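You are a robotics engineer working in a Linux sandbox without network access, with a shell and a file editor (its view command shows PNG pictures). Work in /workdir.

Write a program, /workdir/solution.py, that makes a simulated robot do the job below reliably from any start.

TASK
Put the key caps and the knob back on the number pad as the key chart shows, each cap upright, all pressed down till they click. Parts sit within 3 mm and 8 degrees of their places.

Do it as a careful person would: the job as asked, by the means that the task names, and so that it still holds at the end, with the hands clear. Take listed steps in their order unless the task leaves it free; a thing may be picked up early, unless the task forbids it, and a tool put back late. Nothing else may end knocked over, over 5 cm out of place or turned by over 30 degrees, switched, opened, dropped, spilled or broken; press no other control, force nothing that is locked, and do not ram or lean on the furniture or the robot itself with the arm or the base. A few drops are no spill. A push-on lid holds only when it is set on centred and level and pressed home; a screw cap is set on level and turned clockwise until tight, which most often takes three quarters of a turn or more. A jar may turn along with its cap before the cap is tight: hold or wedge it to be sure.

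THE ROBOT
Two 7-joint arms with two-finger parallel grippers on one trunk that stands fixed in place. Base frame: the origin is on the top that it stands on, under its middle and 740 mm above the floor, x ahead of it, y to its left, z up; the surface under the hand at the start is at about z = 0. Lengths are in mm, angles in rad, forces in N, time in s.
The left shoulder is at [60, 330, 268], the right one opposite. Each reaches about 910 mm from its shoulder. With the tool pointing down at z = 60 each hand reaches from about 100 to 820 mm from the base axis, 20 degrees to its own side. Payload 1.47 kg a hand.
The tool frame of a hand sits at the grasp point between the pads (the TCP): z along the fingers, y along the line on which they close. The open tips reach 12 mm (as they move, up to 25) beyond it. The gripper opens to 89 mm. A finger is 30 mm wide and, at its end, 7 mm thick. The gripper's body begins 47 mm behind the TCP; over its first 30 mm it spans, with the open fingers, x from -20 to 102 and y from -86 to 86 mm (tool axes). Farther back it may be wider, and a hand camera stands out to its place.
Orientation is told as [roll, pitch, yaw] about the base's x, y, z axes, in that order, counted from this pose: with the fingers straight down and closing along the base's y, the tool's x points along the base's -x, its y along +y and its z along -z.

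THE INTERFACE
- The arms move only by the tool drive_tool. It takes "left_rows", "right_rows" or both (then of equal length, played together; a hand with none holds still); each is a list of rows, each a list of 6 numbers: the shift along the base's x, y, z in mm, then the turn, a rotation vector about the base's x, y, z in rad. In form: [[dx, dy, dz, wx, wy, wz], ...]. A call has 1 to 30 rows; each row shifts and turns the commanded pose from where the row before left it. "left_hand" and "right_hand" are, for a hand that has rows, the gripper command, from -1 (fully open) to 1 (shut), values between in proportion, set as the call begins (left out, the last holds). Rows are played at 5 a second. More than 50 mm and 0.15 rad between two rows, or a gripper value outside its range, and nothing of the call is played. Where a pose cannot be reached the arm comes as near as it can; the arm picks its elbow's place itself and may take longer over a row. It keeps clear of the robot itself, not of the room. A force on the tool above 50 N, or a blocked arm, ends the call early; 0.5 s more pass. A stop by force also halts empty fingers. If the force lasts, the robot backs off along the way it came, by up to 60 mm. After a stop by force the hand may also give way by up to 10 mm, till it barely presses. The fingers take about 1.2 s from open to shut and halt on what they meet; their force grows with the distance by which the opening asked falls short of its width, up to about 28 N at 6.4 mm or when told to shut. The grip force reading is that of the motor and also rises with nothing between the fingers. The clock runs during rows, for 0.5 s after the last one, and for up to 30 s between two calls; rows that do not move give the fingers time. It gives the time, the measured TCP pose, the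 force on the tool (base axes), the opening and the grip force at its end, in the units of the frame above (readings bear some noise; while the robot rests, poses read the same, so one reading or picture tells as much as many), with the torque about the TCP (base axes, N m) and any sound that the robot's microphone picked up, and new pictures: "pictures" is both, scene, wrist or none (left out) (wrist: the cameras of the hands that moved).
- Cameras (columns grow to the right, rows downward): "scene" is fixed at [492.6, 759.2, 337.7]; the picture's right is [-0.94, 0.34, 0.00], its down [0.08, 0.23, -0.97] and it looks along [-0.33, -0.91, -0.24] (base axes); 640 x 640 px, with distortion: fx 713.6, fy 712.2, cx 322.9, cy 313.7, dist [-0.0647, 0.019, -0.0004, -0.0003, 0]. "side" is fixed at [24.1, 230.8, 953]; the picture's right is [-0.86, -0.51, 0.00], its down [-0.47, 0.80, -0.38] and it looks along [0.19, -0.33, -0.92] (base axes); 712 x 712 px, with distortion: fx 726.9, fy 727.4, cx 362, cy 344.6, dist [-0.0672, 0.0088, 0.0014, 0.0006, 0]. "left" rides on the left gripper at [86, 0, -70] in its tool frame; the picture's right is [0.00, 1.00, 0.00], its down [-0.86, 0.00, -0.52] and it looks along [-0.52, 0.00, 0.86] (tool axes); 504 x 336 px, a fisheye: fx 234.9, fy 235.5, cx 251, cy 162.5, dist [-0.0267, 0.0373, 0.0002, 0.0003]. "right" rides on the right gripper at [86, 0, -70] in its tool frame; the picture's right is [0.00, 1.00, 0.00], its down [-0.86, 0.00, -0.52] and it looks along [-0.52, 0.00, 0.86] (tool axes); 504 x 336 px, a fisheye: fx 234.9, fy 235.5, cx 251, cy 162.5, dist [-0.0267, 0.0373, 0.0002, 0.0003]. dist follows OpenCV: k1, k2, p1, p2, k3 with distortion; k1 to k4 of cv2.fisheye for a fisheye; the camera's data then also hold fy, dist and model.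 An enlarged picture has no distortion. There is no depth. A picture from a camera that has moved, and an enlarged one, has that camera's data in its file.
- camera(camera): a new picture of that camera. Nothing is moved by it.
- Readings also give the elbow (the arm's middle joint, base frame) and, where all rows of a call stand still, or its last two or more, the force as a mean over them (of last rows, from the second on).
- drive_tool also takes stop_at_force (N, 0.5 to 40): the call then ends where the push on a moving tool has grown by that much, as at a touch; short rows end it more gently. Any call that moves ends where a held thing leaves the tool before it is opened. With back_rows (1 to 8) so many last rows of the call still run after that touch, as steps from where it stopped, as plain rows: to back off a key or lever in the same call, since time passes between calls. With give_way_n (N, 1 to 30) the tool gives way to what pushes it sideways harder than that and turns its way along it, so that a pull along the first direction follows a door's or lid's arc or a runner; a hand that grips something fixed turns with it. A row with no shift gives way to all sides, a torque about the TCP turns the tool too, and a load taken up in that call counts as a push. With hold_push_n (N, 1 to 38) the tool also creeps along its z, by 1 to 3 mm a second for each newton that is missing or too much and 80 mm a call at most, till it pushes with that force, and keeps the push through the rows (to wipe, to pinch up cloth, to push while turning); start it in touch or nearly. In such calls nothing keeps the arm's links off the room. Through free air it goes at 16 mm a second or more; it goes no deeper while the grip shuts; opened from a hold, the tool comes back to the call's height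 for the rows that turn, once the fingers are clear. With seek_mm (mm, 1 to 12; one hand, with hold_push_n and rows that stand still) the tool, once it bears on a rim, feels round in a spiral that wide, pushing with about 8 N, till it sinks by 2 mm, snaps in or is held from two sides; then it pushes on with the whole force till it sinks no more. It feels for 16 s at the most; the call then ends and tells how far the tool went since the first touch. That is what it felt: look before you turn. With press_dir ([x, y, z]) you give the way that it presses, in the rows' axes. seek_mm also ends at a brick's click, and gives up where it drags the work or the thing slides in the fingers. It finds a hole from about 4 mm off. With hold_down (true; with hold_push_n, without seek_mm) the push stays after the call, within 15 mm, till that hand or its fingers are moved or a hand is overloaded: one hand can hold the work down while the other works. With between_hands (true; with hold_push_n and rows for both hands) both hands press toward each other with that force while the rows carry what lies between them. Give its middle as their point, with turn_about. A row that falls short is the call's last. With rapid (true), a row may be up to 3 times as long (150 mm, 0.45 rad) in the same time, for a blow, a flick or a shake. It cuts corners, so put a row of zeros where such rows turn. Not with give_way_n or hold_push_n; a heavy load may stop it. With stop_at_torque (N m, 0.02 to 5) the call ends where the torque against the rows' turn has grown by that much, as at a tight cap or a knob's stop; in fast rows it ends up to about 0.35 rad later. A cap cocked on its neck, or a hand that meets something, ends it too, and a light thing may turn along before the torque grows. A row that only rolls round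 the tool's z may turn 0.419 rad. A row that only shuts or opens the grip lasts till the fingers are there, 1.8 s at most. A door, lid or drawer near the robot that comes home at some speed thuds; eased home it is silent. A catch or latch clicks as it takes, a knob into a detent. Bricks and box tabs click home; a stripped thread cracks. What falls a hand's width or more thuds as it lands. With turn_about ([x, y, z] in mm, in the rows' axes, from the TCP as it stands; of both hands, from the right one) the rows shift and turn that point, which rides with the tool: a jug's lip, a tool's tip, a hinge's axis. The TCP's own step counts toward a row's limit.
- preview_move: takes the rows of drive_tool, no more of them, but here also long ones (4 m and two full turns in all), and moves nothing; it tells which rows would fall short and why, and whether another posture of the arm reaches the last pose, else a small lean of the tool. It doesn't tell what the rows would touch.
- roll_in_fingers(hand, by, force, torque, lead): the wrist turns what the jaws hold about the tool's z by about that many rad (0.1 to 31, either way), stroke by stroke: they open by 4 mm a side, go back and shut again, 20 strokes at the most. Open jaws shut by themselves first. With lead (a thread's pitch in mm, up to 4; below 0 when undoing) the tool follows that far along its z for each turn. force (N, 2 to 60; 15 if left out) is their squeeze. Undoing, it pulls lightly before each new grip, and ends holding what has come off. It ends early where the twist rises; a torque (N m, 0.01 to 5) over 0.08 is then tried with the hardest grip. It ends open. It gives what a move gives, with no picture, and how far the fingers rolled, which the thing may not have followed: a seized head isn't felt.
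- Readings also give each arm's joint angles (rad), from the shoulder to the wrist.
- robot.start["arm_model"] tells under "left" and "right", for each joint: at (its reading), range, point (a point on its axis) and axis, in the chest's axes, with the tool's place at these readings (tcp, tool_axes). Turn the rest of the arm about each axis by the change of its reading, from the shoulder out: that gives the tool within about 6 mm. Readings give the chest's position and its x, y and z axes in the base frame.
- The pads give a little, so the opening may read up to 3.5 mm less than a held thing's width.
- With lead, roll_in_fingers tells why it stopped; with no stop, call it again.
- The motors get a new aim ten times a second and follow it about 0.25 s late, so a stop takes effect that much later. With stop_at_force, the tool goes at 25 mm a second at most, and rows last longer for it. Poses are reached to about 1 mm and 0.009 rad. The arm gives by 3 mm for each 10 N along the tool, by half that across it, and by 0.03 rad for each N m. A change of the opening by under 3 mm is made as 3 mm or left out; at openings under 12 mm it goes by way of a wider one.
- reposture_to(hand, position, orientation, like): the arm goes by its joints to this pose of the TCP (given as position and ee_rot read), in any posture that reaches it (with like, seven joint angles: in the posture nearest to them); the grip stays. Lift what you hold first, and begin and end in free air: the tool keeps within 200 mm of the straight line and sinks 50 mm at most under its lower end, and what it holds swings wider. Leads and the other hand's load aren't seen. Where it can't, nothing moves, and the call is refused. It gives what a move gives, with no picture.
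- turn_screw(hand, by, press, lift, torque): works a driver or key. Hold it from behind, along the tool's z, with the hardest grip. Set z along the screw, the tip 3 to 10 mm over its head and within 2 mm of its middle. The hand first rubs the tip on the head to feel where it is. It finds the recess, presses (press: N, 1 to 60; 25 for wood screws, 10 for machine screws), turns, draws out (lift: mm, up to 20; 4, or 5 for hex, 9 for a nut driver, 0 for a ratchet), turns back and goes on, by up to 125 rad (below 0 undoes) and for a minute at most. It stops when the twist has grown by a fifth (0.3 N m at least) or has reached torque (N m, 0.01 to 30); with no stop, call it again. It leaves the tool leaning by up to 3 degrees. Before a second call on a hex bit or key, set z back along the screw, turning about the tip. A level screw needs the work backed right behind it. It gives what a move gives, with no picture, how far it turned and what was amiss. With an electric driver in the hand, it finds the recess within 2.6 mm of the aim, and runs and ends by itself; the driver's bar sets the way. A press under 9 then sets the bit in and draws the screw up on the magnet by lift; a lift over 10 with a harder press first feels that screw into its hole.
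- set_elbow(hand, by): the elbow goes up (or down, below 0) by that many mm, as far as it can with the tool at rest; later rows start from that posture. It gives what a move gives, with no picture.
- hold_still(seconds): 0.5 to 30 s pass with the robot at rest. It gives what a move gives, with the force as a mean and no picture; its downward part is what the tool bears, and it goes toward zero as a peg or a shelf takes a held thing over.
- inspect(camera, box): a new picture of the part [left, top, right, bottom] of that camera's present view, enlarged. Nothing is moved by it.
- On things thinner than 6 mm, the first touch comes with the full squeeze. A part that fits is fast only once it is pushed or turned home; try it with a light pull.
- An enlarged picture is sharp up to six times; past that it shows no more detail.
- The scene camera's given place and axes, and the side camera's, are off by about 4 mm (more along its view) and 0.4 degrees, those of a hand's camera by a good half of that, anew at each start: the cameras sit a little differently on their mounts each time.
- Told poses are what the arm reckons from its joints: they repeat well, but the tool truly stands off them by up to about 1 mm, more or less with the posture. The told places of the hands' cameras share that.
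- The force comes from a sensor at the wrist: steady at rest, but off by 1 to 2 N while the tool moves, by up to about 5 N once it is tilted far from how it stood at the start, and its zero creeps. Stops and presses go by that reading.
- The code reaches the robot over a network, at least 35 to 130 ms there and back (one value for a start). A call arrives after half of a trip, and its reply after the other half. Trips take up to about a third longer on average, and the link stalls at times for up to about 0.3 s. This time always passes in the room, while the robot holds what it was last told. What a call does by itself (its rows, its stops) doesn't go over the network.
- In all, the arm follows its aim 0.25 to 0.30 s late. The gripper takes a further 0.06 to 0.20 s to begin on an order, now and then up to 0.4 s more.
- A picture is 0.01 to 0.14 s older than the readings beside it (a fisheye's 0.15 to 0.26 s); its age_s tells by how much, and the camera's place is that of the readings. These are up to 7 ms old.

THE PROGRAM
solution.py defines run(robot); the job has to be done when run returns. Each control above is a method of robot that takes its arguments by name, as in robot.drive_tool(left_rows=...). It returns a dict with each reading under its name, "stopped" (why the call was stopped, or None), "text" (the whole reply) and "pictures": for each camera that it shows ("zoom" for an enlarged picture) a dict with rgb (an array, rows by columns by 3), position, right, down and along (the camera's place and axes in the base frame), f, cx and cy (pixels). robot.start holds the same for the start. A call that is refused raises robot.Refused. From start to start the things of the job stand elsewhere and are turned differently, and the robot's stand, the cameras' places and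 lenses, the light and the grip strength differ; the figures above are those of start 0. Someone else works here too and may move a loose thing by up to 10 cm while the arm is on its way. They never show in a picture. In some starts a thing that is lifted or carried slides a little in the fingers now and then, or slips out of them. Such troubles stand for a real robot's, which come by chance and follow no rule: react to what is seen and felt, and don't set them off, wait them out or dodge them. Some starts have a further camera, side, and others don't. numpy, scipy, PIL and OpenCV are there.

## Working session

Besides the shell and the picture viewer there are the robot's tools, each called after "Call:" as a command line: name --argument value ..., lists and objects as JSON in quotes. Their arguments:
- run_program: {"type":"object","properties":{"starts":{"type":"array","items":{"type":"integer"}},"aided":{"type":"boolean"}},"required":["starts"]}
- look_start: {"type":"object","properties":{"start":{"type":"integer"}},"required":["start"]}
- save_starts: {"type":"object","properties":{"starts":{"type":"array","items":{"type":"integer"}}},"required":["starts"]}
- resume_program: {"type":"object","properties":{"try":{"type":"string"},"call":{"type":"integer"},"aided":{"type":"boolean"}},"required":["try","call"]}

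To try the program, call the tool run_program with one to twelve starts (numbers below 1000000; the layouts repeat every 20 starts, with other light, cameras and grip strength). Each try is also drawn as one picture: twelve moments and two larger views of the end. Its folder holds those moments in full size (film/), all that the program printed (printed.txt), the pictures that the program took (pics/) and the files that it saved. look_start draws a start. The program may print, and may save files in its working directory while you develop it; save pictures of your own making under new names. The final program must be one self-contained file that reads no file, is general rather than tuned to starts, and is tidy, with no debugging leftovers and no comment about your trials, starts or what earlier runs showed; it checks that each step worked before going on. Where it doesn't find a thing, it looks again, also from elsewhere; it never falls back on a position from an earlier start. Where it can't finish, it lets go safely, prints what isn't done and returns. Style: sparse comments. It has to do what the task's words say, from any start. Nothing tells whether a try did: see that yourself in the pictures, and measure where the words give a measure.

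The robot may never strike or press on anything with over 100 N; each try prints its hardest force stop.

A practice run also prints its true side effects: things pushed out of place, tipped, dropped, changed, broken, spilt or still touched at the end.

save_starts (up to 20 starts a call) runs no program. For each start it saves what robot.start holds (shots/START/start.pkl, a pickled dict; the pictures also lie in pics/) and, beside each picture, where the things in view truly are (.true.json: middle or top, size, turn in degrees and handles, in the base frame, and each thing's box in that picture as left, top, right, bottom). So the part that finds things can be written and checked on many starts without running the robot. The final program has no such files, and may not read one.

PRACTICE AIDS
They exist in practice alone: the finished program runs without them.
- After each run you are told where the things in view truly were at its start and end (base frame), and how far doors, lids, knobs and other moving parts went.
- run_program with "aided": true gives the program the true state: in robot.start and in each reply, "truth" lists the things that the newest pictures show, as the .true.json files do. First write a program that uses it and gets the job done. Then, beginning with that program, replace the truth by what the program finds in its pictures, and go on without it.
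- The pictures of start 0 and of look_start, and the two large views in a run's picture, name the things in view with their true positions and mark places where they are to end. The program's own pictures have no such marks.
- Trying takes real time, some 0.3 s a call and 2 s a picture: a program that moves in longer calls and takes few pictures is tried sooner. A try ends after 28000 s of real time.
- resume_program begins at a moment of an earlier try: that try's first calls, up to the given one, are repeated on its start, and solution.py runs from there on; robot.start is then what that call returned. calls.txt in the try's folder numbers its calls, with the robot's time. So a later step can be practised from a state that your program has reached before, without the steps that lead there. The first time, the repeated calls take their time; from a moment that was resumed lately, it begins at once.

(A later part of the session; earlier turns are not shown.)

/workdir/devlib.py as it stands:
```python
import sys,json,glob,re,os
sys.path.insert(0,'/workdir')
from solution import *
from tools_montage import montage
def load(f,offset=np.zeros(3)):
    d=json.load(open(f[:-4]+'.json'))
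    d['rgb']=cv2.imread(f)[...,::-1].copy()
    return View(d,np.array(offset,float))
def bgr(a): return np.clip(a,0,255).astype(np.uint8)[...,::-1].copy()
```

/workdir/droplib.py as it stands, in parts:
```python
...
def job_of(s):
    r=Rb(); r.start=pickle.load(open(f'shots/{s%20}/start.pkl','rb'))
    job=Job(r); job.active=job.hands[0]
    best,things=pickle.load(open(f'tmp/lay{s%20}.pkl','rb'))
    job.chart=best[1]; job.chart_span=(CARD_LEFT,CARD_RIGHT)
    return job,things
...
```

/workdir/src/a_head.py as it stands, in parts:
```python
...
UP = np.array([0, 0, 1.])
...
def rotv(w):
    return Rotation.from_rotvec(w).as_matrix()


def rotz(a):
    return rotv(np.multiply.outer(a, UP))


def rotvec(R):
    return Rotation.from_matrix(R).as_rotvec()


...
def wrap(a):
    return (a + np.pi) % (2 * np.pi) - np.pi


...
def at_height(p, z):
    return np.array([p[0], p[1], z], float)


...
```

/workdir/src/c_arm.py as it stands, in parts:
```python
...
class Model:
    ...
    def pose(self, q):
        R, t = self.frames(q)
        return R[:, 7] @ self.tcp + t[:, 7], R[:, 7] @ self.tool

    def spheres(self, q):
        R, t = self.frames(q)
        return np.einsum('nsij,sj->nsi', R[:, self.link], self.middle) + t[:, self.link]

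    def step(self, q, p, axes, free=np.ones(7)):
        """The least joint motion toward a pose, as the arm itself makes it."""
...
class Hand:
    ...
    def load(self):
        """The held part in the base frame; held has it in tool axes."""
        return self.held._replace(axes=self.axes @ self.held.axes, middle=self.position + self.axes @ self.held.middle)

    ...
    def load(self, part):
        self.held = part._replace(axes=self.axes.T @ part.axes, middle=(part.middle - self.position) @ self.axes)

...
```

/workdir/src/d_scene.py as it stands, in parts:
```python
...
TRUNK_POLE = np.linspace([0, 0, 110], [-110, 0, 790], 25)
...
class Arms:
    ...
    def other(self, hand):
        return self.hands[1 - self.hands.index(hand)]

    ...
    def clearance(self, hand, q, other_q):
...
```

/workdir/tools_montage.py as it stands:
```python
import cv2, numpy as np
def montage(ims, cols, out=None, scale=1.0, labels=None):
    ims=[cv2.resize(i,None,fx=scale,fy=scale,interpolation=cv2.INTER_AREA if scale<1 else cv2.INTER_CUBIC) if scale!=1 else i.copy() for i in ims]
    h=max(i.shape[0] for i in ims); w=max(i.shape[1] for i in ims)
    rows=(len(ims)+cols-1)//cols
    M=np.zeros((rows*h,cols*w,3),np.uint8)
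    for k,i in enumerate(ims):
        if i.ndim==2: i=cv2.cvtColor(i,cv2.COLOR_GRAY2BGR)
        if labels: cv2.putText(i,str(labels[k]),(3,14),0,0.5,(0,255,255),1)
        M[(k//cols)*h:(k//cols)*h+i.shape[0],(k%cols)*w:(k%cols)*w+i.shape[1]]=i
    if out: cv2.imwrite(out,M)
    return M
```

View /workdir/tmp/m.png

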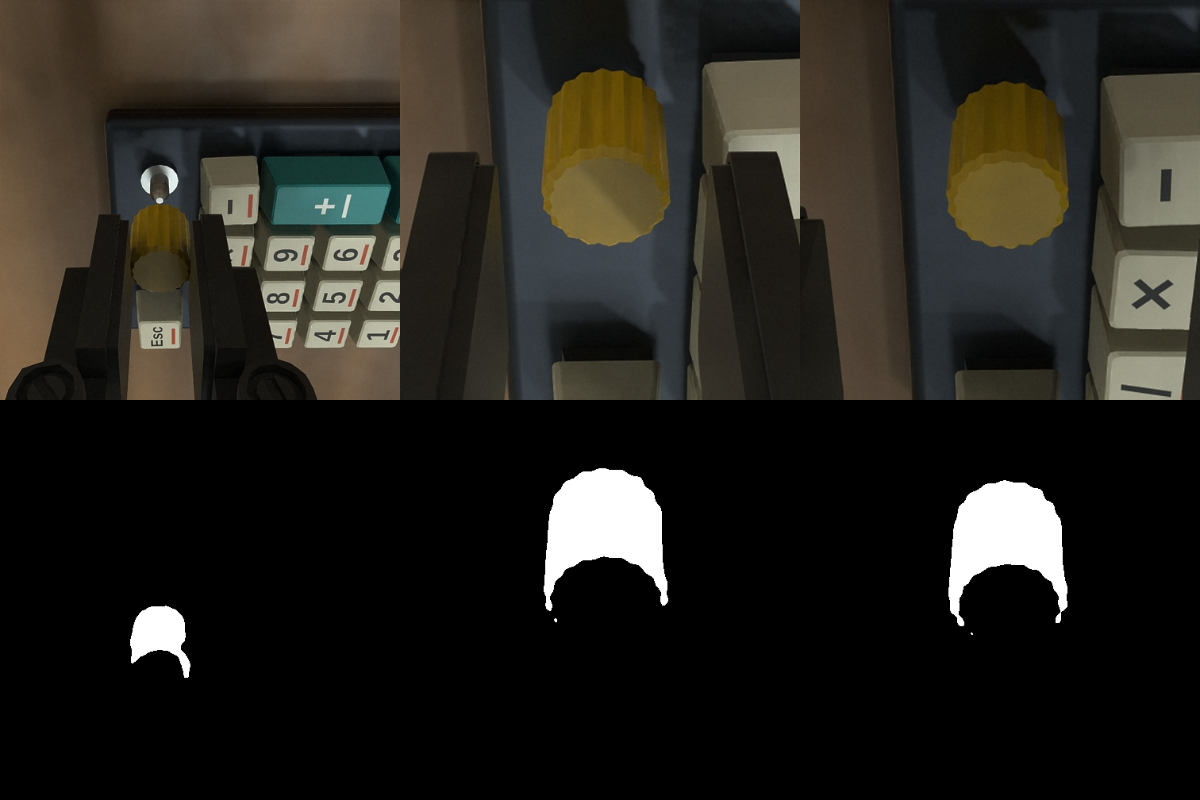

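```bash
cd /workdir && cut -c1-600 runs/021_start31/log.txt; cat > tmp/t11.py <<'EOF'
from droplib import *
data,oq=pickle.load(open('runs/021_start31/guard.pkl','rb'))
job,_=job_of(11); hand=job.hands[0]; base=job.hands[1].model.base
for kind in ('base','trunk'):
  rows=[]
  for what,theta,z,axes,gap,r,why,q0 in data:
    if what!=kind or gap==0 or np.isnan(r) or why=='free': continue
    c=base if what=='base' else np.zeros(3)
    p=at_height(c+r*rotz(theta)[:,0],z)
    q=q0[None]
    p0,a0=hand.model.pose(q)
    for s in np.linspace(0,1,15):
        q=hand.model.step(q,p0+s*(p-p0),(rotv(s*rotvec(axes@a0[0].T))@a0[0])[None])
    for _ in range(4): q=hand.model.step(q,p[None],axes[None])
    yaw=np.arctan2(-axes[0,1],axes[1,1]); pitch=np.arcsin(axes[2,0])
    rows.append((why[-9:],z,round(np.degrees(wrap(yaw-theta))),round(pitch,2),gap,round(r),round(theta,1),job.clearance(hand,q,oq).round(1)[0]))
  rows.sort()
  print(kind,len(rows))
  for w in set(r[0] for r in rows):
    c=np.array([r[-1] for r in rows if r[0]==w]); print(w,len(c),np.percentile(c,[0,10,50,90,100]))
  if kind=='base':
    for r in rows:
        if r[1]==27: print(*r,end=' | ')
EOF
python3 - < tmp/t11.py
```

```text
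chart 0.83 [489.97 -70.51  -1.55   0.5    4.46] wall -646.0
read 0.961 []
[0.8  0.15 0.04 1.84 0.61 1.3  1.21] [ 300.6 -119.7  259.6]
tip 0 [-0.99  0.   -0.17] 0:nans 15:nans 30:nans 50:nans 70:nans 90:nans 110:nans 140:nans 170:nans 200:nans 240:nans 280:nans 320:nans
tip 0.5 [-0.86 -0.47 -0.17] 0:40f 15:72b 30:109b 50:109b 70:109b 90:106b 110:103b 140:97b 170:94b 200:91a 240:102a 280:102a 320:89a
tip 1.0 [-0.53 -0.83 -0.17] 0:40f 15:66b 30:103b 50:103b 70:103b 90:101b 110:96b 140:91b 170:94a 200:94a 240:102a 280:102a 320:89a
tip 1.5 [-0.07 -0.98 -0.17] 0:nanb 15:nanb 30:nanb 50:nanb 70:93b 90:92b 110:91b 140:91b 170:95a 200:94a 240:95a 280:95a 320:82a
Counter({('trunk', "the arm would meet the robot's body", False): 256, ('base', "the arm would meet the robot's body", False): 237, ('base', 'the arm would meet the other arm', False): 105, ('base', 'the arm is stretched', True): 37, ('trunk', 'the arm would meet the other arm', True): 28, ('trunk', 'free', False): 26, ('trunk', "the arm would meet the robot's body", True): 26, ('base', 'the arm would meet the other arm', True): 21, ('trunk', 'joint 2, 4 at its end (1 is at the shoulder)', True): 14, ('base', "the arm would meet the robot's body", True): 9, ('trunk', 'joint 4 at its end (1 is 
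base 310
ot's body 218 [-61.8    1.61  15.6   28.36  40.8 ]
shoulder) 1 [18. 18. 18. 18. 18.]
other arm 91 [-43.1  -5.   13.7  22.3  25.5]
ot's body 27 -177 -0.25 45 105 0.2 14.0 | ot's body 27 -171 -0.45 26 95 0.5 19.0 | ot's body 27 -167 -0.25 45 99 1.4 8.9 | ot's body 27 -157 -0.25 26 99 1.0 9.5 | ot's body 27 -154 -0.25 45 102 0.9 12.1 | ot's body 27 -149 -0.25 26 110 0.0 21.0 | ot's body 27 -146 -0.45 45 108 0.3 26.0 | ot's body 27 -134 -0.45 26 117 1.1 8.9 | ot's body 27 -124 -0.25 26 121 0.1 20.8 | ot's body 27 -121 -0.25 26 119 0.4 18.2 | ot's body 27 -119 -0.45 45 117 0.1 19.6 | ot's body 27 -118 -0.45 26 120 0.1 21.6 | ot's body 27 -110 1.0 26 145 1.4 20.4 | ot's body 27 -105 -0.0 45 150 0.5 32.7 | ot's body 27 -101 0.25 45 159 0.2 3.3 | ot's body 27 -97 0.25 26 139 1.3 20.0 | ot's body 27 -91 -0.45 45 153 0.1 40.8 | ot's body 27 -90 1.0 45 144 1.1 35.1 | ot's body 27 -85 0.25 45 141 1.4 27.1 | ot's body 27 -83 -0.0 26 140 1.0 22.5 | ot's body 27 -82 -0.45 26 139 1.1 21.1 | ot's body 27 -81 -0.25 26 150 0.1 30.1 | ot's body 27 -80 -0.45 45 140 1.4 -5.2 | ot's body 27 -79 0.5 26 137 1.0 29.6 | ot's body 27 -79 1.0 26 121 1.4 20.7 | ot's body 27 -72 0.75 45 124 1.3 24.5 | ot's body 27 -71 1.0 26 114 1.1 20.4 | ot's body 27 -69 0.25 26 131 1.2 25.0 | ot's body 27 -62 0.25 26 124 1.3 20.7 | ot's body 27 -59 1.0 26 106 0.8 20.6 | ot's body 27 -57 0.25 45 120 1.5 19.8 | ot's body 27 -53 -0.45 45 151 0.9 17.5 | ot's body 27 -53 -0.45 45 153 0.7 19.5 | ot's body 27 -53 -0.0 45 137 0.5 24.8 | ot's body 27 -52 0.75 45 107 1.1 21.7 | ot's body 27 -48 0.75 45 101 1.5 17.2 | ot's body 27 -47 -0.0 26 127 1.3 14.4 | ot's body 27 -46 0.25 45 114 1.1 5.0 | ot's body 27 -46 1.0 26 95 1.5 12.2 | ot's body 27 -45 -0.0 45 125 1.2 10.3 | ot's body 27 -42 -0.0 26 138 1.3 15.4 | ot's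 body 27 -42 1.0 45 105 1.4 21.8 | ot's body 27 -40 -0.0 26 137 1.3 12.2 | ot's body 27 -39 0.5 45 107 1.0 2.7 | ot's body 27 -39 0.75 26 101 1.0 15.6 | ot's body 27 -36 1.0 26 101 1.1 19.2 | ot's body 27 -33 0.25 26 134 0.3 7.4 | ot's body 27 -32 0.25 45 130 0.8 3.7 | ot's body 27 -31 -0.0 45 146 0.1 6.9 | ot's body 27 -27 0.5 26 116 1.2 5.8 | ot's body 27 -24 0.75 45 94 1.5 6.5 | ot's body 27 -23 0.25 45 148 0.2 12.5 | ot's body 27 -19 -0.25 45 197 0.4 29.0 | ot's body 27 -18 0.75 26 94 1.2 6.0 | ot's body 27 -14 -0.25 26 207 0.1 34.9 | ot's body 27 -14 0.25 26 146 1.1 5.3 | ot's body 27 -11 0.5 26 127 0.2 10.9 | ot's body 27 -9 -0.25 26 198 1.1 22.2 | ot's body 27 -7 -0.0 45 173 1.5 10.3 | ot's body 27 -7 0.5 26 119 1.0 2.8 | ot's body 27 -3 -0.0 26 171 1.3 6.7 | ot's body 27 -2 1.0 45 99 0.5 23.4 | ot's body 27 -1 0.75 26 99 0.5 10.4 | ot's body 27 0 -0.0 26 171 1.3 6.6 | ot's body 27 0 0.25 26 146 1.3 2.0 | ot's body 27 1 -0.0 26 170 1.2 5.6 | ot's body 27 1 0.5 45 120 1.0 3.3 | ot's body 27 2 -0.0 26 171 1.2 6.7 | ot's body 27 2 1.0 45 95 0.9 19.1 | ot's body 27 4 -0.25 26 211 0.0 25.0 | ot's body 27 4 0.5 26 124 0.5 6.7 | ot's body 27 4 1.0 26 103 0.2 26.2 | ot's body 27 7 0.75 45 92 0.9 3.4 | ot's body 27 8 0.25 26 153 0.7 9.5 | ot's body 27 13 -0.0 26 181 0.2 20.2 | ot's body 27 14 0.25 45 148 1.1 6.7 | ot's body 27 18 -0.0 45 173 0.9 16.8 | ot's body 27 18 1.0 26 102 0.6 22.5 | ot's body 27 20 0.75 26 104 0.2 15.6 | ot's body 27 22 -0.0 45 172 0.2 19.3 | ot's body 27 26 1.0 45 109 0.2 28.3 | ot's body 27 28 -0.25 26 183 1.1 27.2 | ot's body 27 29 1.0 26 107 0.4 25.5 | ot's body 27 30 0.25 45 143 0.7 13.6 | ot's body 27 37 0.5 26 111 1.3 4.7 | ot's body 27 41 0.25 26 118 1.4 3.2 | ot's body 27 41 0.25 45 130 0.3 13.2 | ot's body 27 41 0.5 45 108 1.4 -0.0 | ot's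 body 27 42 0.25 45 127 0.9 10.9 | ot's body 27 43 0.75 26 109 0.1 23.9 | ot's body 27 50 0.25 26 114 0.9 8.9 | ot's body 27 56 0.5 26 110 0.6 16.3 | ot's body 27 57 0.75 45 105 1.2 -61.8 | ot's body 27 61 -0.45 26 141 1.3 12.0 | ot's body 27 62 0.25 26 118 1.4 15.5 | ot's body 27 64 0.25 26 123 1.5 10.9 | ot's body 27 70 -0.45 26 150 0.5 -0.4 | ot's body 27 71 -0.0 45 137 1.1 20.5 | ot's body 27 71 0.25 45 133 0.7 26.1 | ot's body 27 72 0.75 45 113 0.8 -33.0 | ot's body 27 74 0.25 26 128 0.8 19.5 | ot's body 27 76 -0.25 26 144 0.7 23.3 | ot's body 27 78 -0.0 45 143 1.1 25.9 | ot's body 27 80 0.5 45 139 0.4 31.2 | ot's body 27 83 0.75 26 119 0.9 -11.3 | ot's body 27 87 -0.0 26 138 1.2 19.9 | ot's body 27 87 0.75 26 138 0.2 28.8 | ot's body 27 89 0.25 26 137 1.1 20.9 | ot's body 27 90 0.25 26 138 1.0 21.4 | ot's body 27 93 0.25 45 149 0.8 31.0 | ot's body 27 93 0.5 45 137 1.3 -2.2 | ot's body 27 97 -0.0 45 153 0.6 34.9 | ot's body 27 98 -0.0 26 146 0.5 28.5 | ot's body 27 99 -0.45 45 148 0.5 39.0 | ot's body 27 103 -0.0 26 147 0.0 15.7 | ot's body 27 103 0.25 26 148 0.4 26.7 | ot's body 27 103 0.25 26 148 0.5 26.8 | ot's body 27 104 -0.45 26 137 0.8 30.4 | ot's body 27 104 -0.25 26 139 0.9 29.0 | ot's body 27 105 0.5 26 146 0.8 24.0 | ot's body 27 107 1.0 45 159 0.4 -54.6 | ot's body 27 107 1.0 45 159 0.5 -59.3 | ot's body 27 109 0.75 26 142 1.1 -24.3 | ot's body 27 111 -0.25 45 142 0.6 35.6 | ot's body 27 113 1.0 45 151 1.3 -50.8 | ot's body 27 121 0.25 45 148 1.0 23.5 | ot's body 27 121 1.0 26 154 0.9 -45.8 | ot's body 27 123 0.75 26 147 1.1 -41.7 | ot's body 27 124 1.0 26 151 1.3 -32.0 | ot's body 27 132 -0.0 26 127 0.7 17.1 | ot's body 27 136 0.75 45 172 1.0 -23.1 | ot's body 27 137 -0.0 45 124 0.8 15.4 | ot's body 27 138 -0.45 26 96 1.2 10.3 | ot's body 27 138 -0.45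 45 109 0.8 22.2 | ot's body 27 139 -0.45 26 97 1.2 11.5 | ot's body 27 141 -0.25 26 106 1.0 15.2 | ot's body 27 143 -0.0 45 124 0.1 13.2 | ot's body 27 146 -0.25 45 104 1.1 14.9 | ot's body 27 147 1.0 45 204 0.8 -28.0 | ot's body 27 151 -0.0 26 117 1.3 3.0 | ot's body 27 153 -0.45 26 103 0.5 23.2 | ot's body 27 154 -0.0 26 121 0.8 5.0 | ot's body 27 168 -0.25 26 104 0.8 13.3 | ot's body 27 169 -0.25 26 99 1.2 8.8 | ot's body 27 172 -0.0 45 128 0.2 6.9 | ot's body 27 173 -0.25 26 101 0.9 10.7 | ot's body 27 177 -0.45 26 94 0.7 19.4 | ot's body 27 179 -0.25 26 99 0.8 8.6 | ot's body 27 179 -0.25 45 101 0.7 10.6 | other arm 27 -179 0.5 45 237 0.5 20.6 | other arm 27 -177 0.5 26 236 0.4 20.5 | other arm 27 -173 0.25 45 180 0.7 24.2 | other arm 27 -170 0.25 26 177 1.0 22.6 | other arm 27 -159 0.5 26 219 1.5 19.7 | other arm 27 -156 0.5 45 214 0.8 18.7 | other arm 27 -152 0.5 26 207 0.9 18.6 | other arm 27 -148 0.25 45 162 0.0 -24.9 | other arm 27 -136 -0.0 45 117 0.9 8.9 | other arm 27 -135 0.25 26 150 1.0 19.3 | other arm 27 -127 0.25 45 149 0.5 1.0 | other arm 27 -21 -0.45 45 202 1.4 12.2 | other arm 27 -16 -0.45 26 220 0.5 24.4 | other arm 27 -14 -0.45 26 217 0.0 19.9 | other arm 27 -6 -0.45 45 220 1.3 17.6 | other arm 27 -4 -0.45 26 228 0.8 24.2 | other arm 27 -4 -0.45 45 225 0.3 21.4 | other arm 27 5 -0.45 45 227 1.2 23.4 | other arm 27 29 -0.45 26 207 0.2 -16.6 | other arm 27 47 -0.45 45 156 0.9 5.6 | other arm 27 52 -0.25 26 142 1.1 17.8 | other arm 27 54 -0.45 45 156 0.7 -9.9 | other arm 27 62 -0.25 26 144 0.4 0.1 | other arm 27 130 0.75 26 162 1.4 -43.1 | other arm 27 132 0.5 45 158 1.2 -1.0 | other arm 27 136 0.25 45 151 0.1 19.7 | other arm 27 137 -0.0 26 117 1.3 9.1 | other arm 27 138 0.75 45 182 1.4 -37.2 | other arm 27 139 0.25 45 153 0.1 19.3 | other arm 27 143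 0.25 26 149 1.3 11.5 | other arm 27 143 0.25 45 149 1.2 10.9 | other arm 27 149 -0.0 45 120 0.5 7.0 | other arm 27 151 0.25 45 163 0.9 19.0 | other arm 27 152 0.75 26 215 1.2 -15.8 | other arm 27 156 -0.0 45 117 1.1 1.0 | other arm 27 159 0.25 45 171 0.5 21.2 | other arm 27 167 0.25 26 176 0.6 22.5 | other arm 27 176 0.5 26 237 0.6 21.0 | other arm 27 177 0.25 45 178 0.9 22.3 | shoulder) 27 -105 0.5 45 170 0.5 18.0 | trunk 258
ot's body 256 [-63.7  -39.6  -22.25   1.55  30.9 ]
shoulder) 1 [13.5 13.5 13.5 13.5 13.5]
other arm 1 [14.5 14.5 14.5 14.5 14.5]
```

```bash
cd /workdir && cat > tmp/t12.py <<'EOF'
from droplib import *
data,oq=pickle.load(open('runs/021_start31/guard.pkl','rb'))
job,_=job_of(11); hand=job.hands[0]; base=job.hands[1].model.base
rows=[]
for what,theta,z,axes,gap,r,why,q0 in data:
    if what!='trunk' or np.isnan(r): continue
    yaw=np.arctan2(-axes[0,1],axes[1,1]); pitch=np.arcsin(axes[2,0])
    rel=round(np.degrees(wrap(yaw-theta)))
    if abs(pitch)<0.3 or abs(rel)>140: rows.append((int(z),rel,round(pitch,2),gap,round(r),round(theta,1),why[-4:]))
for r in sorted(rows): print(*r,end=' | ')
EOF
python3 - < tmp/t12.py; python3 - <<'EOF'
from devlib import *
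a=cv2.imread('shots/0/pics/000_side.png') if os.path.exists('shots/0/pics/000_side.png') else cv2.imread('start0/pics/000_side.png')
b=cv2.imread('start0/pics/000_scene.png')
cv2.imwrite('tmp/m.png',np.hstack([cv2.resize(a,(640,640)),b]))
EOF
```

```text
27 -179 -0.0 45 71 -0.0 body | 27 -179 0.25 26 106 -1.0 body | 27 -179 0.25 26 107 0.6 body | 27 -178 0.25 45 108 0.8 body | 27 -177 -0.45 45 67 0.8 body | 27 -176 0.75 26 217 -1.1 body | 27 -173 0.5 45 137 0.2 body | 27 -170 -0.45 26 70 0.5 body | 27 -169 0.75 45 218 -1.2 body | 27 -165 -0.0 26 75 0.3 body | 27 -164 1.0 45 195 0.6 body | 27 -161 1.0 45 175 0.4 body | 27 -160 -0.25 45 73 -0.9 body | 27 -160 -0.25 45 74 0.2 body | 27 -160 0.25 26 105 -1.0 body | 27 -160 0.75 45 146 0.4 body | 27 -159 0.75 45 156 -0.1 body | 27 -158 0.5 45 136 -0.6 body | 27 -157 1.0 45 174 0.3 body | 27 -155 -0.25 26 75 -0.1 body | 27 -149 0.25 45 92 0.0 body | 27 -146 -0.25 26 77 0.2 body | 27 -145 0.5 45 106 -0.1 body | 27 -141 0.75 45 122 0.1 body | 27 -125 0.25 45 96 -0.4 body | 27 -122 -0.0 45 93 -0.3 body | 27 -120 0.25 26 94 0.2 body | 27 -114 -0.0 45 95 0.7 body | 27 -108 -0.25 45 92 0.1 body | 27 -107 -0.25 26 84 -0.2 body | 27 -106 -0.25 26 84 -0.5 body | 27 -103 0.25 45 109 -0.9 body | 27 -100 -0.25 26 92 0.0 body | 27 -99 0.25 26 99 0.4 body | 27 -87 -0.25 26 98 -1.0 body | 27 -87 -0.25 26 99 -0.6 body | 27 -77 -0.25 45 107 -1.1 body | 27 -76 0.25 45 92 -0.4 body | 27 -74 0.25 45 92 -0.2 body | 27 -47 -0.0 26 84 0.4 body | 27 -31 -0.25 26 90 -0.8 body | 27 -24 0.25 45 85 0.8 body | 27 -23 -0.25 45 114 0.4 body | 27 -10 0.25 45 96 0.6 body | 27 -1 0.25 26 95 0.2 body | 27 4 0.25 26 94 -0.1 body | 27 6 -0.25 26 159 -0.2 body | 27 9 -0.0 45 130 0.2 body | 27 16 0.25 26 94 -0.5 body | 27 17 0.25 26 93 -0.7 body | 27 18 -0.0 26 121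 0.2 body | 27 21 -0.25 26 128 -0.3 body | 27 21 -0.0 45 117 -0.8 body | 27 23 -0.0 45 114 0.8 body | 27 23 0.25 45 74 0.7 body | 27 25 -0.25 26 106 1.0 body | 27 25 -0.25 45 112 0.6 body | 27 37 -0.0 26 80 -0.0 body | 27 40 -0.0 26 83 -0.3 body | 27 45 -0.0 26 82 -0.2 body | 27 53 -0.25 26 98 0.7 body | 27 59 -0.25 26 96 1.0 body | 27 66 -0.25 26 96 -0.2 body | 27 77 0.25 45 93 -0.1 body | 27 79 0.25 26 91 -0.6 body | 27 81 0.25 45 98 -1.1 body | 27 82 -0.0 26 97 -0.2 body | 27 82 -0.0 26 98 0.7 body | 27 83 -0.0 26 98 -0.2 body | 27 85 -0.0 26 97 0.4 body | 27 92 0.25 26 97 -0.7 body | 27 94 -0.0 45 106 0.8 body | 27 101 -0.0 45 105 -0.4 body | 27 103 0.25 45 108 -0.4 body | 27 112 -0.25 26 82 0.0 body | 27 121 0.25 26 92 -0.4 body | 27 123 -0.0 26 86 -0.8 body | 27 124 0.25 26 94 0.1 body | 27 126 0.25 26 94 0.4 body | 27 145 -0.0 45 82 -0.2 body | 27 145 0.5 45 106 -0.7 body | 27 147 -0.25 26 76 0.2 body | 27 147 -0.0 26 80 0.1 body | 27 148 -0.45 26 77 0.1 body | 27 151 1.0 45 153 -0.4 body | 27 152 -0.0 45 78 -0.3 body | 27 156 0.25 45 103 0.4 body | 27 156 0.5 26 117 -0.8 body | 27 159 0.75 26 187 0.9 body | 27 159 1.0 26 173 0.7 body | 27 161 -0.0 26 74 0.2 body | 27 161 0.75 45 193 0.8 body | 27 163 0.25 26 107 -0.7 body | 27 164 -0.0 26 75 0.7 body | 27 164 -0.0 45 73 0.3 body | 27 164 1.0 45 199 0.2 body | 27 165 -0.45 45 72 -0.6 body | 27 165 0.25 26 108 -0.3 body | 27 165 0.25 45 108 -0.4 body | 27 166 -0.0 45 74 0.3 body | 27 166 -0.0 45 75 -0.3 body | 27 168 -0.25 45 71 0.5 body | 27 171 0.25 26 107 -0.9 body | 27 175 0.5 26 149 0.7 body | 27 180 0.25 45 108 0.9 body | 60 -171 -0.25 26 76 -0.2 body | 60 -170 0.5 45 117 0.8 body | 60 -164 0.5 45 148 -0.9 body | 60 -161 0.5 45 114 -0.0 body | 60 -149 0.5 26 92 0.2 body | 60 -146 0.75 45 137 -0.4 body | 60 -142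 -0.25 26 82 0.3 body | 60 -142 -0.0 45 82 -1.0 body | 60 -123 0.25 26 78 0.6 body | 60 -115 -0.0 45 89 0.1 body | 60 -112 -0.0 45 91 -0.9 body | 60 -94 0.25 26 92 -0.9 body | 60 -84 0.25 26 90 -0.4 body | 60 -80 -0.25 45 92 -0.2 body | 60 -75 0.25 26 82 -0.8 body | 60 -55 -0.0 45 88 -0.6 body | 60 -14 -0.25 45 148 -1.2 body | 60 -6 -0.25 45 143 0.9 body | 60 6 -0.25 26 143 0.4 body | 60 41 0.25 26 82 0.5 body | 60 45 -0.0 45 85 -0.5 body | 60 48 0.25 45 90 -0.3 body | 60 70 -0.25 26 96 -0.9 body | 60 124 -0.0 26 80 0.6 body | 60 133 -0.25 45 90 -0.8 body | 60 150 0.75 26 114 -0.3 body | 60 157 -0.45 26 83 -0.3 body | 60 159 0.25 26 95 1.0 body | 60 165 0.75 26 140 -1.1 body | 60 166 0.5 26 112 -0.3 body | 60 172 -0.45 26 79 -0.4 body | 60 173 0.75 45 175 -0.9 body | 60 180 -0.0 26 67 0.4 body | 110 -172 0.5 26 105 0.8 body | 110 -172 0.5 45 118 -0.2 body | 110 -171 -0.25 45 60 0.6 free | 110 -167 0.5 26 122 -0.4 body | 110 -167 1.0 45 230 -0.6 body | 110 -165 -0.0 45 60 0.1 free | 110 -163 -0.45 45 60 0.7 free | 110 -159 -0.25 26 60 -0.6 free | 110 -159 1.0 45 128 0.5 body | 110 -150 0.25 26 60 -0.0 free | 110 -145 0.25 45 60 -0.3 free | 110 -141 1.0 45 95 0.1 body | 110 -138 -0.0 45 60 -0.2 free | 110 -130 -0.25 45 68 -0.7 body | 110 -124 -0.0 26 60 -0.1 free | 110 -117 -0.0 26 60 -0.1 free | 110 -93 0.25 45 84 -0.9 body | 110 -88 -0.25 26 71 -1.2 body | 110 -87 -0.0 26 71 -0.3 body | 110 -64 -0.0 45 67 0.8 body | 110 -45 -0.25 26 69 -0.8 body | 110 -45 0.25 26 60 -0.6 free | 110 -26 0.25 45 65 0.4 body | 110 4 -0.0 26 106 0.8 body | 110 32 -0.0 45 60 0.9 free | 110 43 -0.0 45 60 -0.3 free | 110 48 -0.25 26 60 0.3 free | 110 54 -0.25 45 64 -0.4 body | 110 107 -0.0 45 66 0.6 body | 110 110 -0.25 45 68 -0.3 body | 110 131 -0.25 45 69 0.5 body | 110 137 -0.25 26 60 -0.1 free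 | 110 140 -0.0 26 60 0.8 free | 110 147 1.0 45 105 -1.0 body | 110 149 0.75 26 94 -0.3 body | 110 152 -0.25 26 60 -0.6 free | 110 152 -0.25 26 60 0.8 free | 110 171 -0.45 45 60 -0.9 free | 110 174 0.5 26 130 0.8 body | 
```

View /workdir/tmp/m.png

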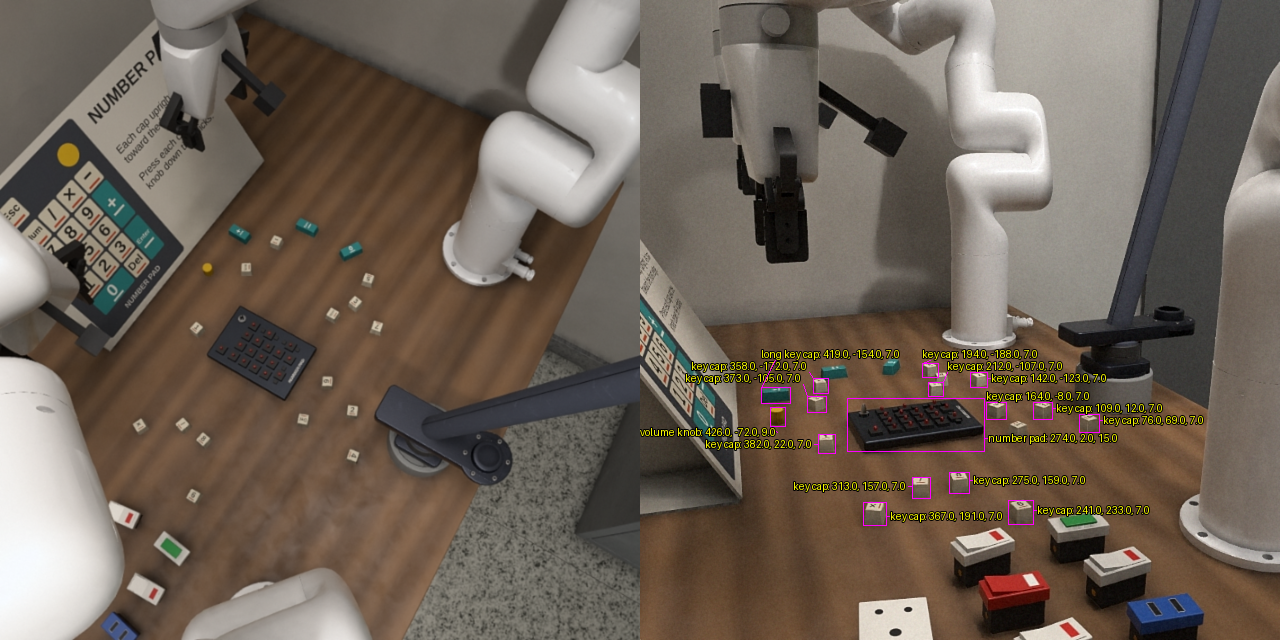

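```bash
cd /workdir && cat > tmp/t13.py <<'EOF'
from droplib import *
data,oq=pickle.load(open('runs/021_start31/guard.pkl','rb'))
job,_=job_of(11); hand=job.hands[0]; other=job.hands[1].model; base=other.base
S=[]
for what,theta,z,axes,gap,r,why,q0 in data:
    if what!='base' or gap==0 or np.isnan(r) or why=='free' or 'joint' in why: continue
    p=at_height(base+r*rotz(theta)[:,0],z)
    q=q0[None]; p0,a0=hand.model.pose(q)
    for s in np.linspace(0,1,15):
        q=hand.model.step(q,p0+s*(p-p0),(rotv(s*rotvec(axes@a0[0].T))@a0[0])[None])
    for _ in range(4): q=hand.model.step(q,p[None],axes[None])
    S.append((p,axes,gap,q[0],theta,why))
P=np.array([s[0] for s in S]); A=np.array([s[1] for s in S]); G=np.array([s[2] for s in S]); Q=np.array([s[3] for s in S])
armb=hand.model.spheres(Q)[:,hand.model.link<7]; armr=hand.model.radius[hand.model.link<7]
ob=other.spheres(oq[None])[0]; orad=other.radius
trunk=(np.linalg.norm(armb[:,:,None]-TRUNK_POLE,axis=-1)-25-armr[:,None]).min((1,2))
def dist(grip,rb,detail=False):
    g=np.r_[grip,grip*[1,-1,1,1]]
    loc=np.tile(g[None,:,:3],(len(P),1,1))
    loc[...,1]+=np.sign(g[:,1])*(G[:,None]-45)/2*np.interp(g[:,2],[-70,-30],[0,1])
    b=np.concatenate([P[:,None]+np.einsum('nij,nsj->nsi',A,loc),armb],1); r=np.r_[g[:,3],armr]
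    o=np.r_[base+np.outer([0,25,50,80,115,150,185,220],UP),ob[5:]]; ro=np.r_[np.interp([0,25,50,80,115,150,185,220],[0,80,150,220],rb),orad[5:]]
    d=np.linalg.norm(b[:,:,None]-o,axis=-1)-r[:,None]-ro
    if detail: return d
    return d.min((1,2))
g0=np.array([(8,20,14,9),(-8,20,14,9),(0,30,-10,16),(0,45,-38,24),(0,25,-78,38),(0,15,-120,42),(-42,0,-125,26),(86,0,-72,24),(62,0,-98,14)],float)
v0=np.r_[g0.ravel(),63,58,50,50]
ok=trunk>12
def f(v): return np.r_[(dist(v[:-4].reshape(-1,4),v[-4:])-20)[ok],(v-v0)*0.25]
print(np.percentile(f(v0)[:ok.sum()],[0,5,25,50,75,95,100]))
v=least_squares(f,v0,loss='soft_l1',f_scale=2).x
print(v[:-4].reshape(-1,4).round(),v[-4:].round()); e=f(v)[:ok.sum()]
print(ok.sum(),np.percentile(e,[0,5,25,50,75,95,100]))
d=dist(v[:-4].reshape(-1,4),v[-4:],True)[ok]
for k in np.unique(d.min(2).argmin(1)):
    m=d.min(2).argmin(1)==k; print(k,m.sum(),e[m].round().min(),np.median(e[m]).round(),e[m].round().max(),Counter(d.min(1).argmin(1)[m].tolist()))
pickle.dump((P,A,G,Q,oq,ok),open('tmp/guardS.pkl','wb'))
EOF
python3 - < tmp/t13.py
```

```text
[-44.88 -16.69  -9.44  -4.44  -0.28   5.53  10.17]
[[   6.   22.   16.    6.]
 [  -6.   26.   14.    7.]
 [   4.   33.   -9.   16.]
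 [  -3.   53.  -49.   15.]
 [   3.   21.  -77.   32.]
 [  -0.   14. -126.   38.]
 [ -42.   -0. -117.   18.]
 [  92.   -4.  -88.   12.]
 [  62.    0.  -98.   14.]] [56. 59. 49. 55.]
278 [-44.88 -10.57  -3.82  -0.4    2.45   7.31  13.46]
0 12 -6.0 2.0 13.0 Counter({1: 7, 2: 3, 3: 2})
1 8 -6.0 0.0 2.0 Counter({1: 6, 3: 2})
2 5 -1.0 2.0 8.0 Counter({2: 2, 4: 2, 3: 1})
3 48 -10.0 -0.0 8.0 Counter({3: 37, 5: 7, 4: 3, 2: 1})
4 1 -1.0 -1.0 -1.0 Counter({6: 1})
5 4 -5.0 -1.0 5.0 Counter({7: 4})
6 12 -8.0 1.0 7.0 Counter({7: 7, 5: 3, 6: 2})
7 26 -7.0 -1.0 11.0 Counter({4: 14, 5: 5, 3: 3, 6: 3, 7: 1})
9 13 -10.0 -1.0 9.0 Counter({1: 8, 3: 3, 2: 2})
10 8 -3.0 -0.0 5.0 Counter({1: 3, 3: 3, 2: 2})
11 6 -9.0 -4.0 3.0 Counter({2: 5, 4: 1})
12 29 -7.0 1.0 10.0 Counter({3: 24, 2: 3, 5: 2})
13 2 -1.0 1.0 2.0 Counter({3: 1, 6: 1})
14 2 -5.0 -1.0 2.0 Counter({7: 1, 6: 1})
15 14 -6.0 -1.0 5.0 Counter({5: 6, 4: 3, 7: 3, 6: 2})
16 23 -14.0 1.0 5.0 Counter({4: 12, 6: 5, 7: 3, 5: 2, 3: 1})
44 19 -45.0 -17.0 5.0 Counter({8: 16, 7: 2, 13: 1})
46 40 -9.0 -0.0 5.0 Counter({8: 26, 7: 13, 11: 1})
47 6 -2.0 -1.0 2.0 Counter({7: 4, 8: 2})
```

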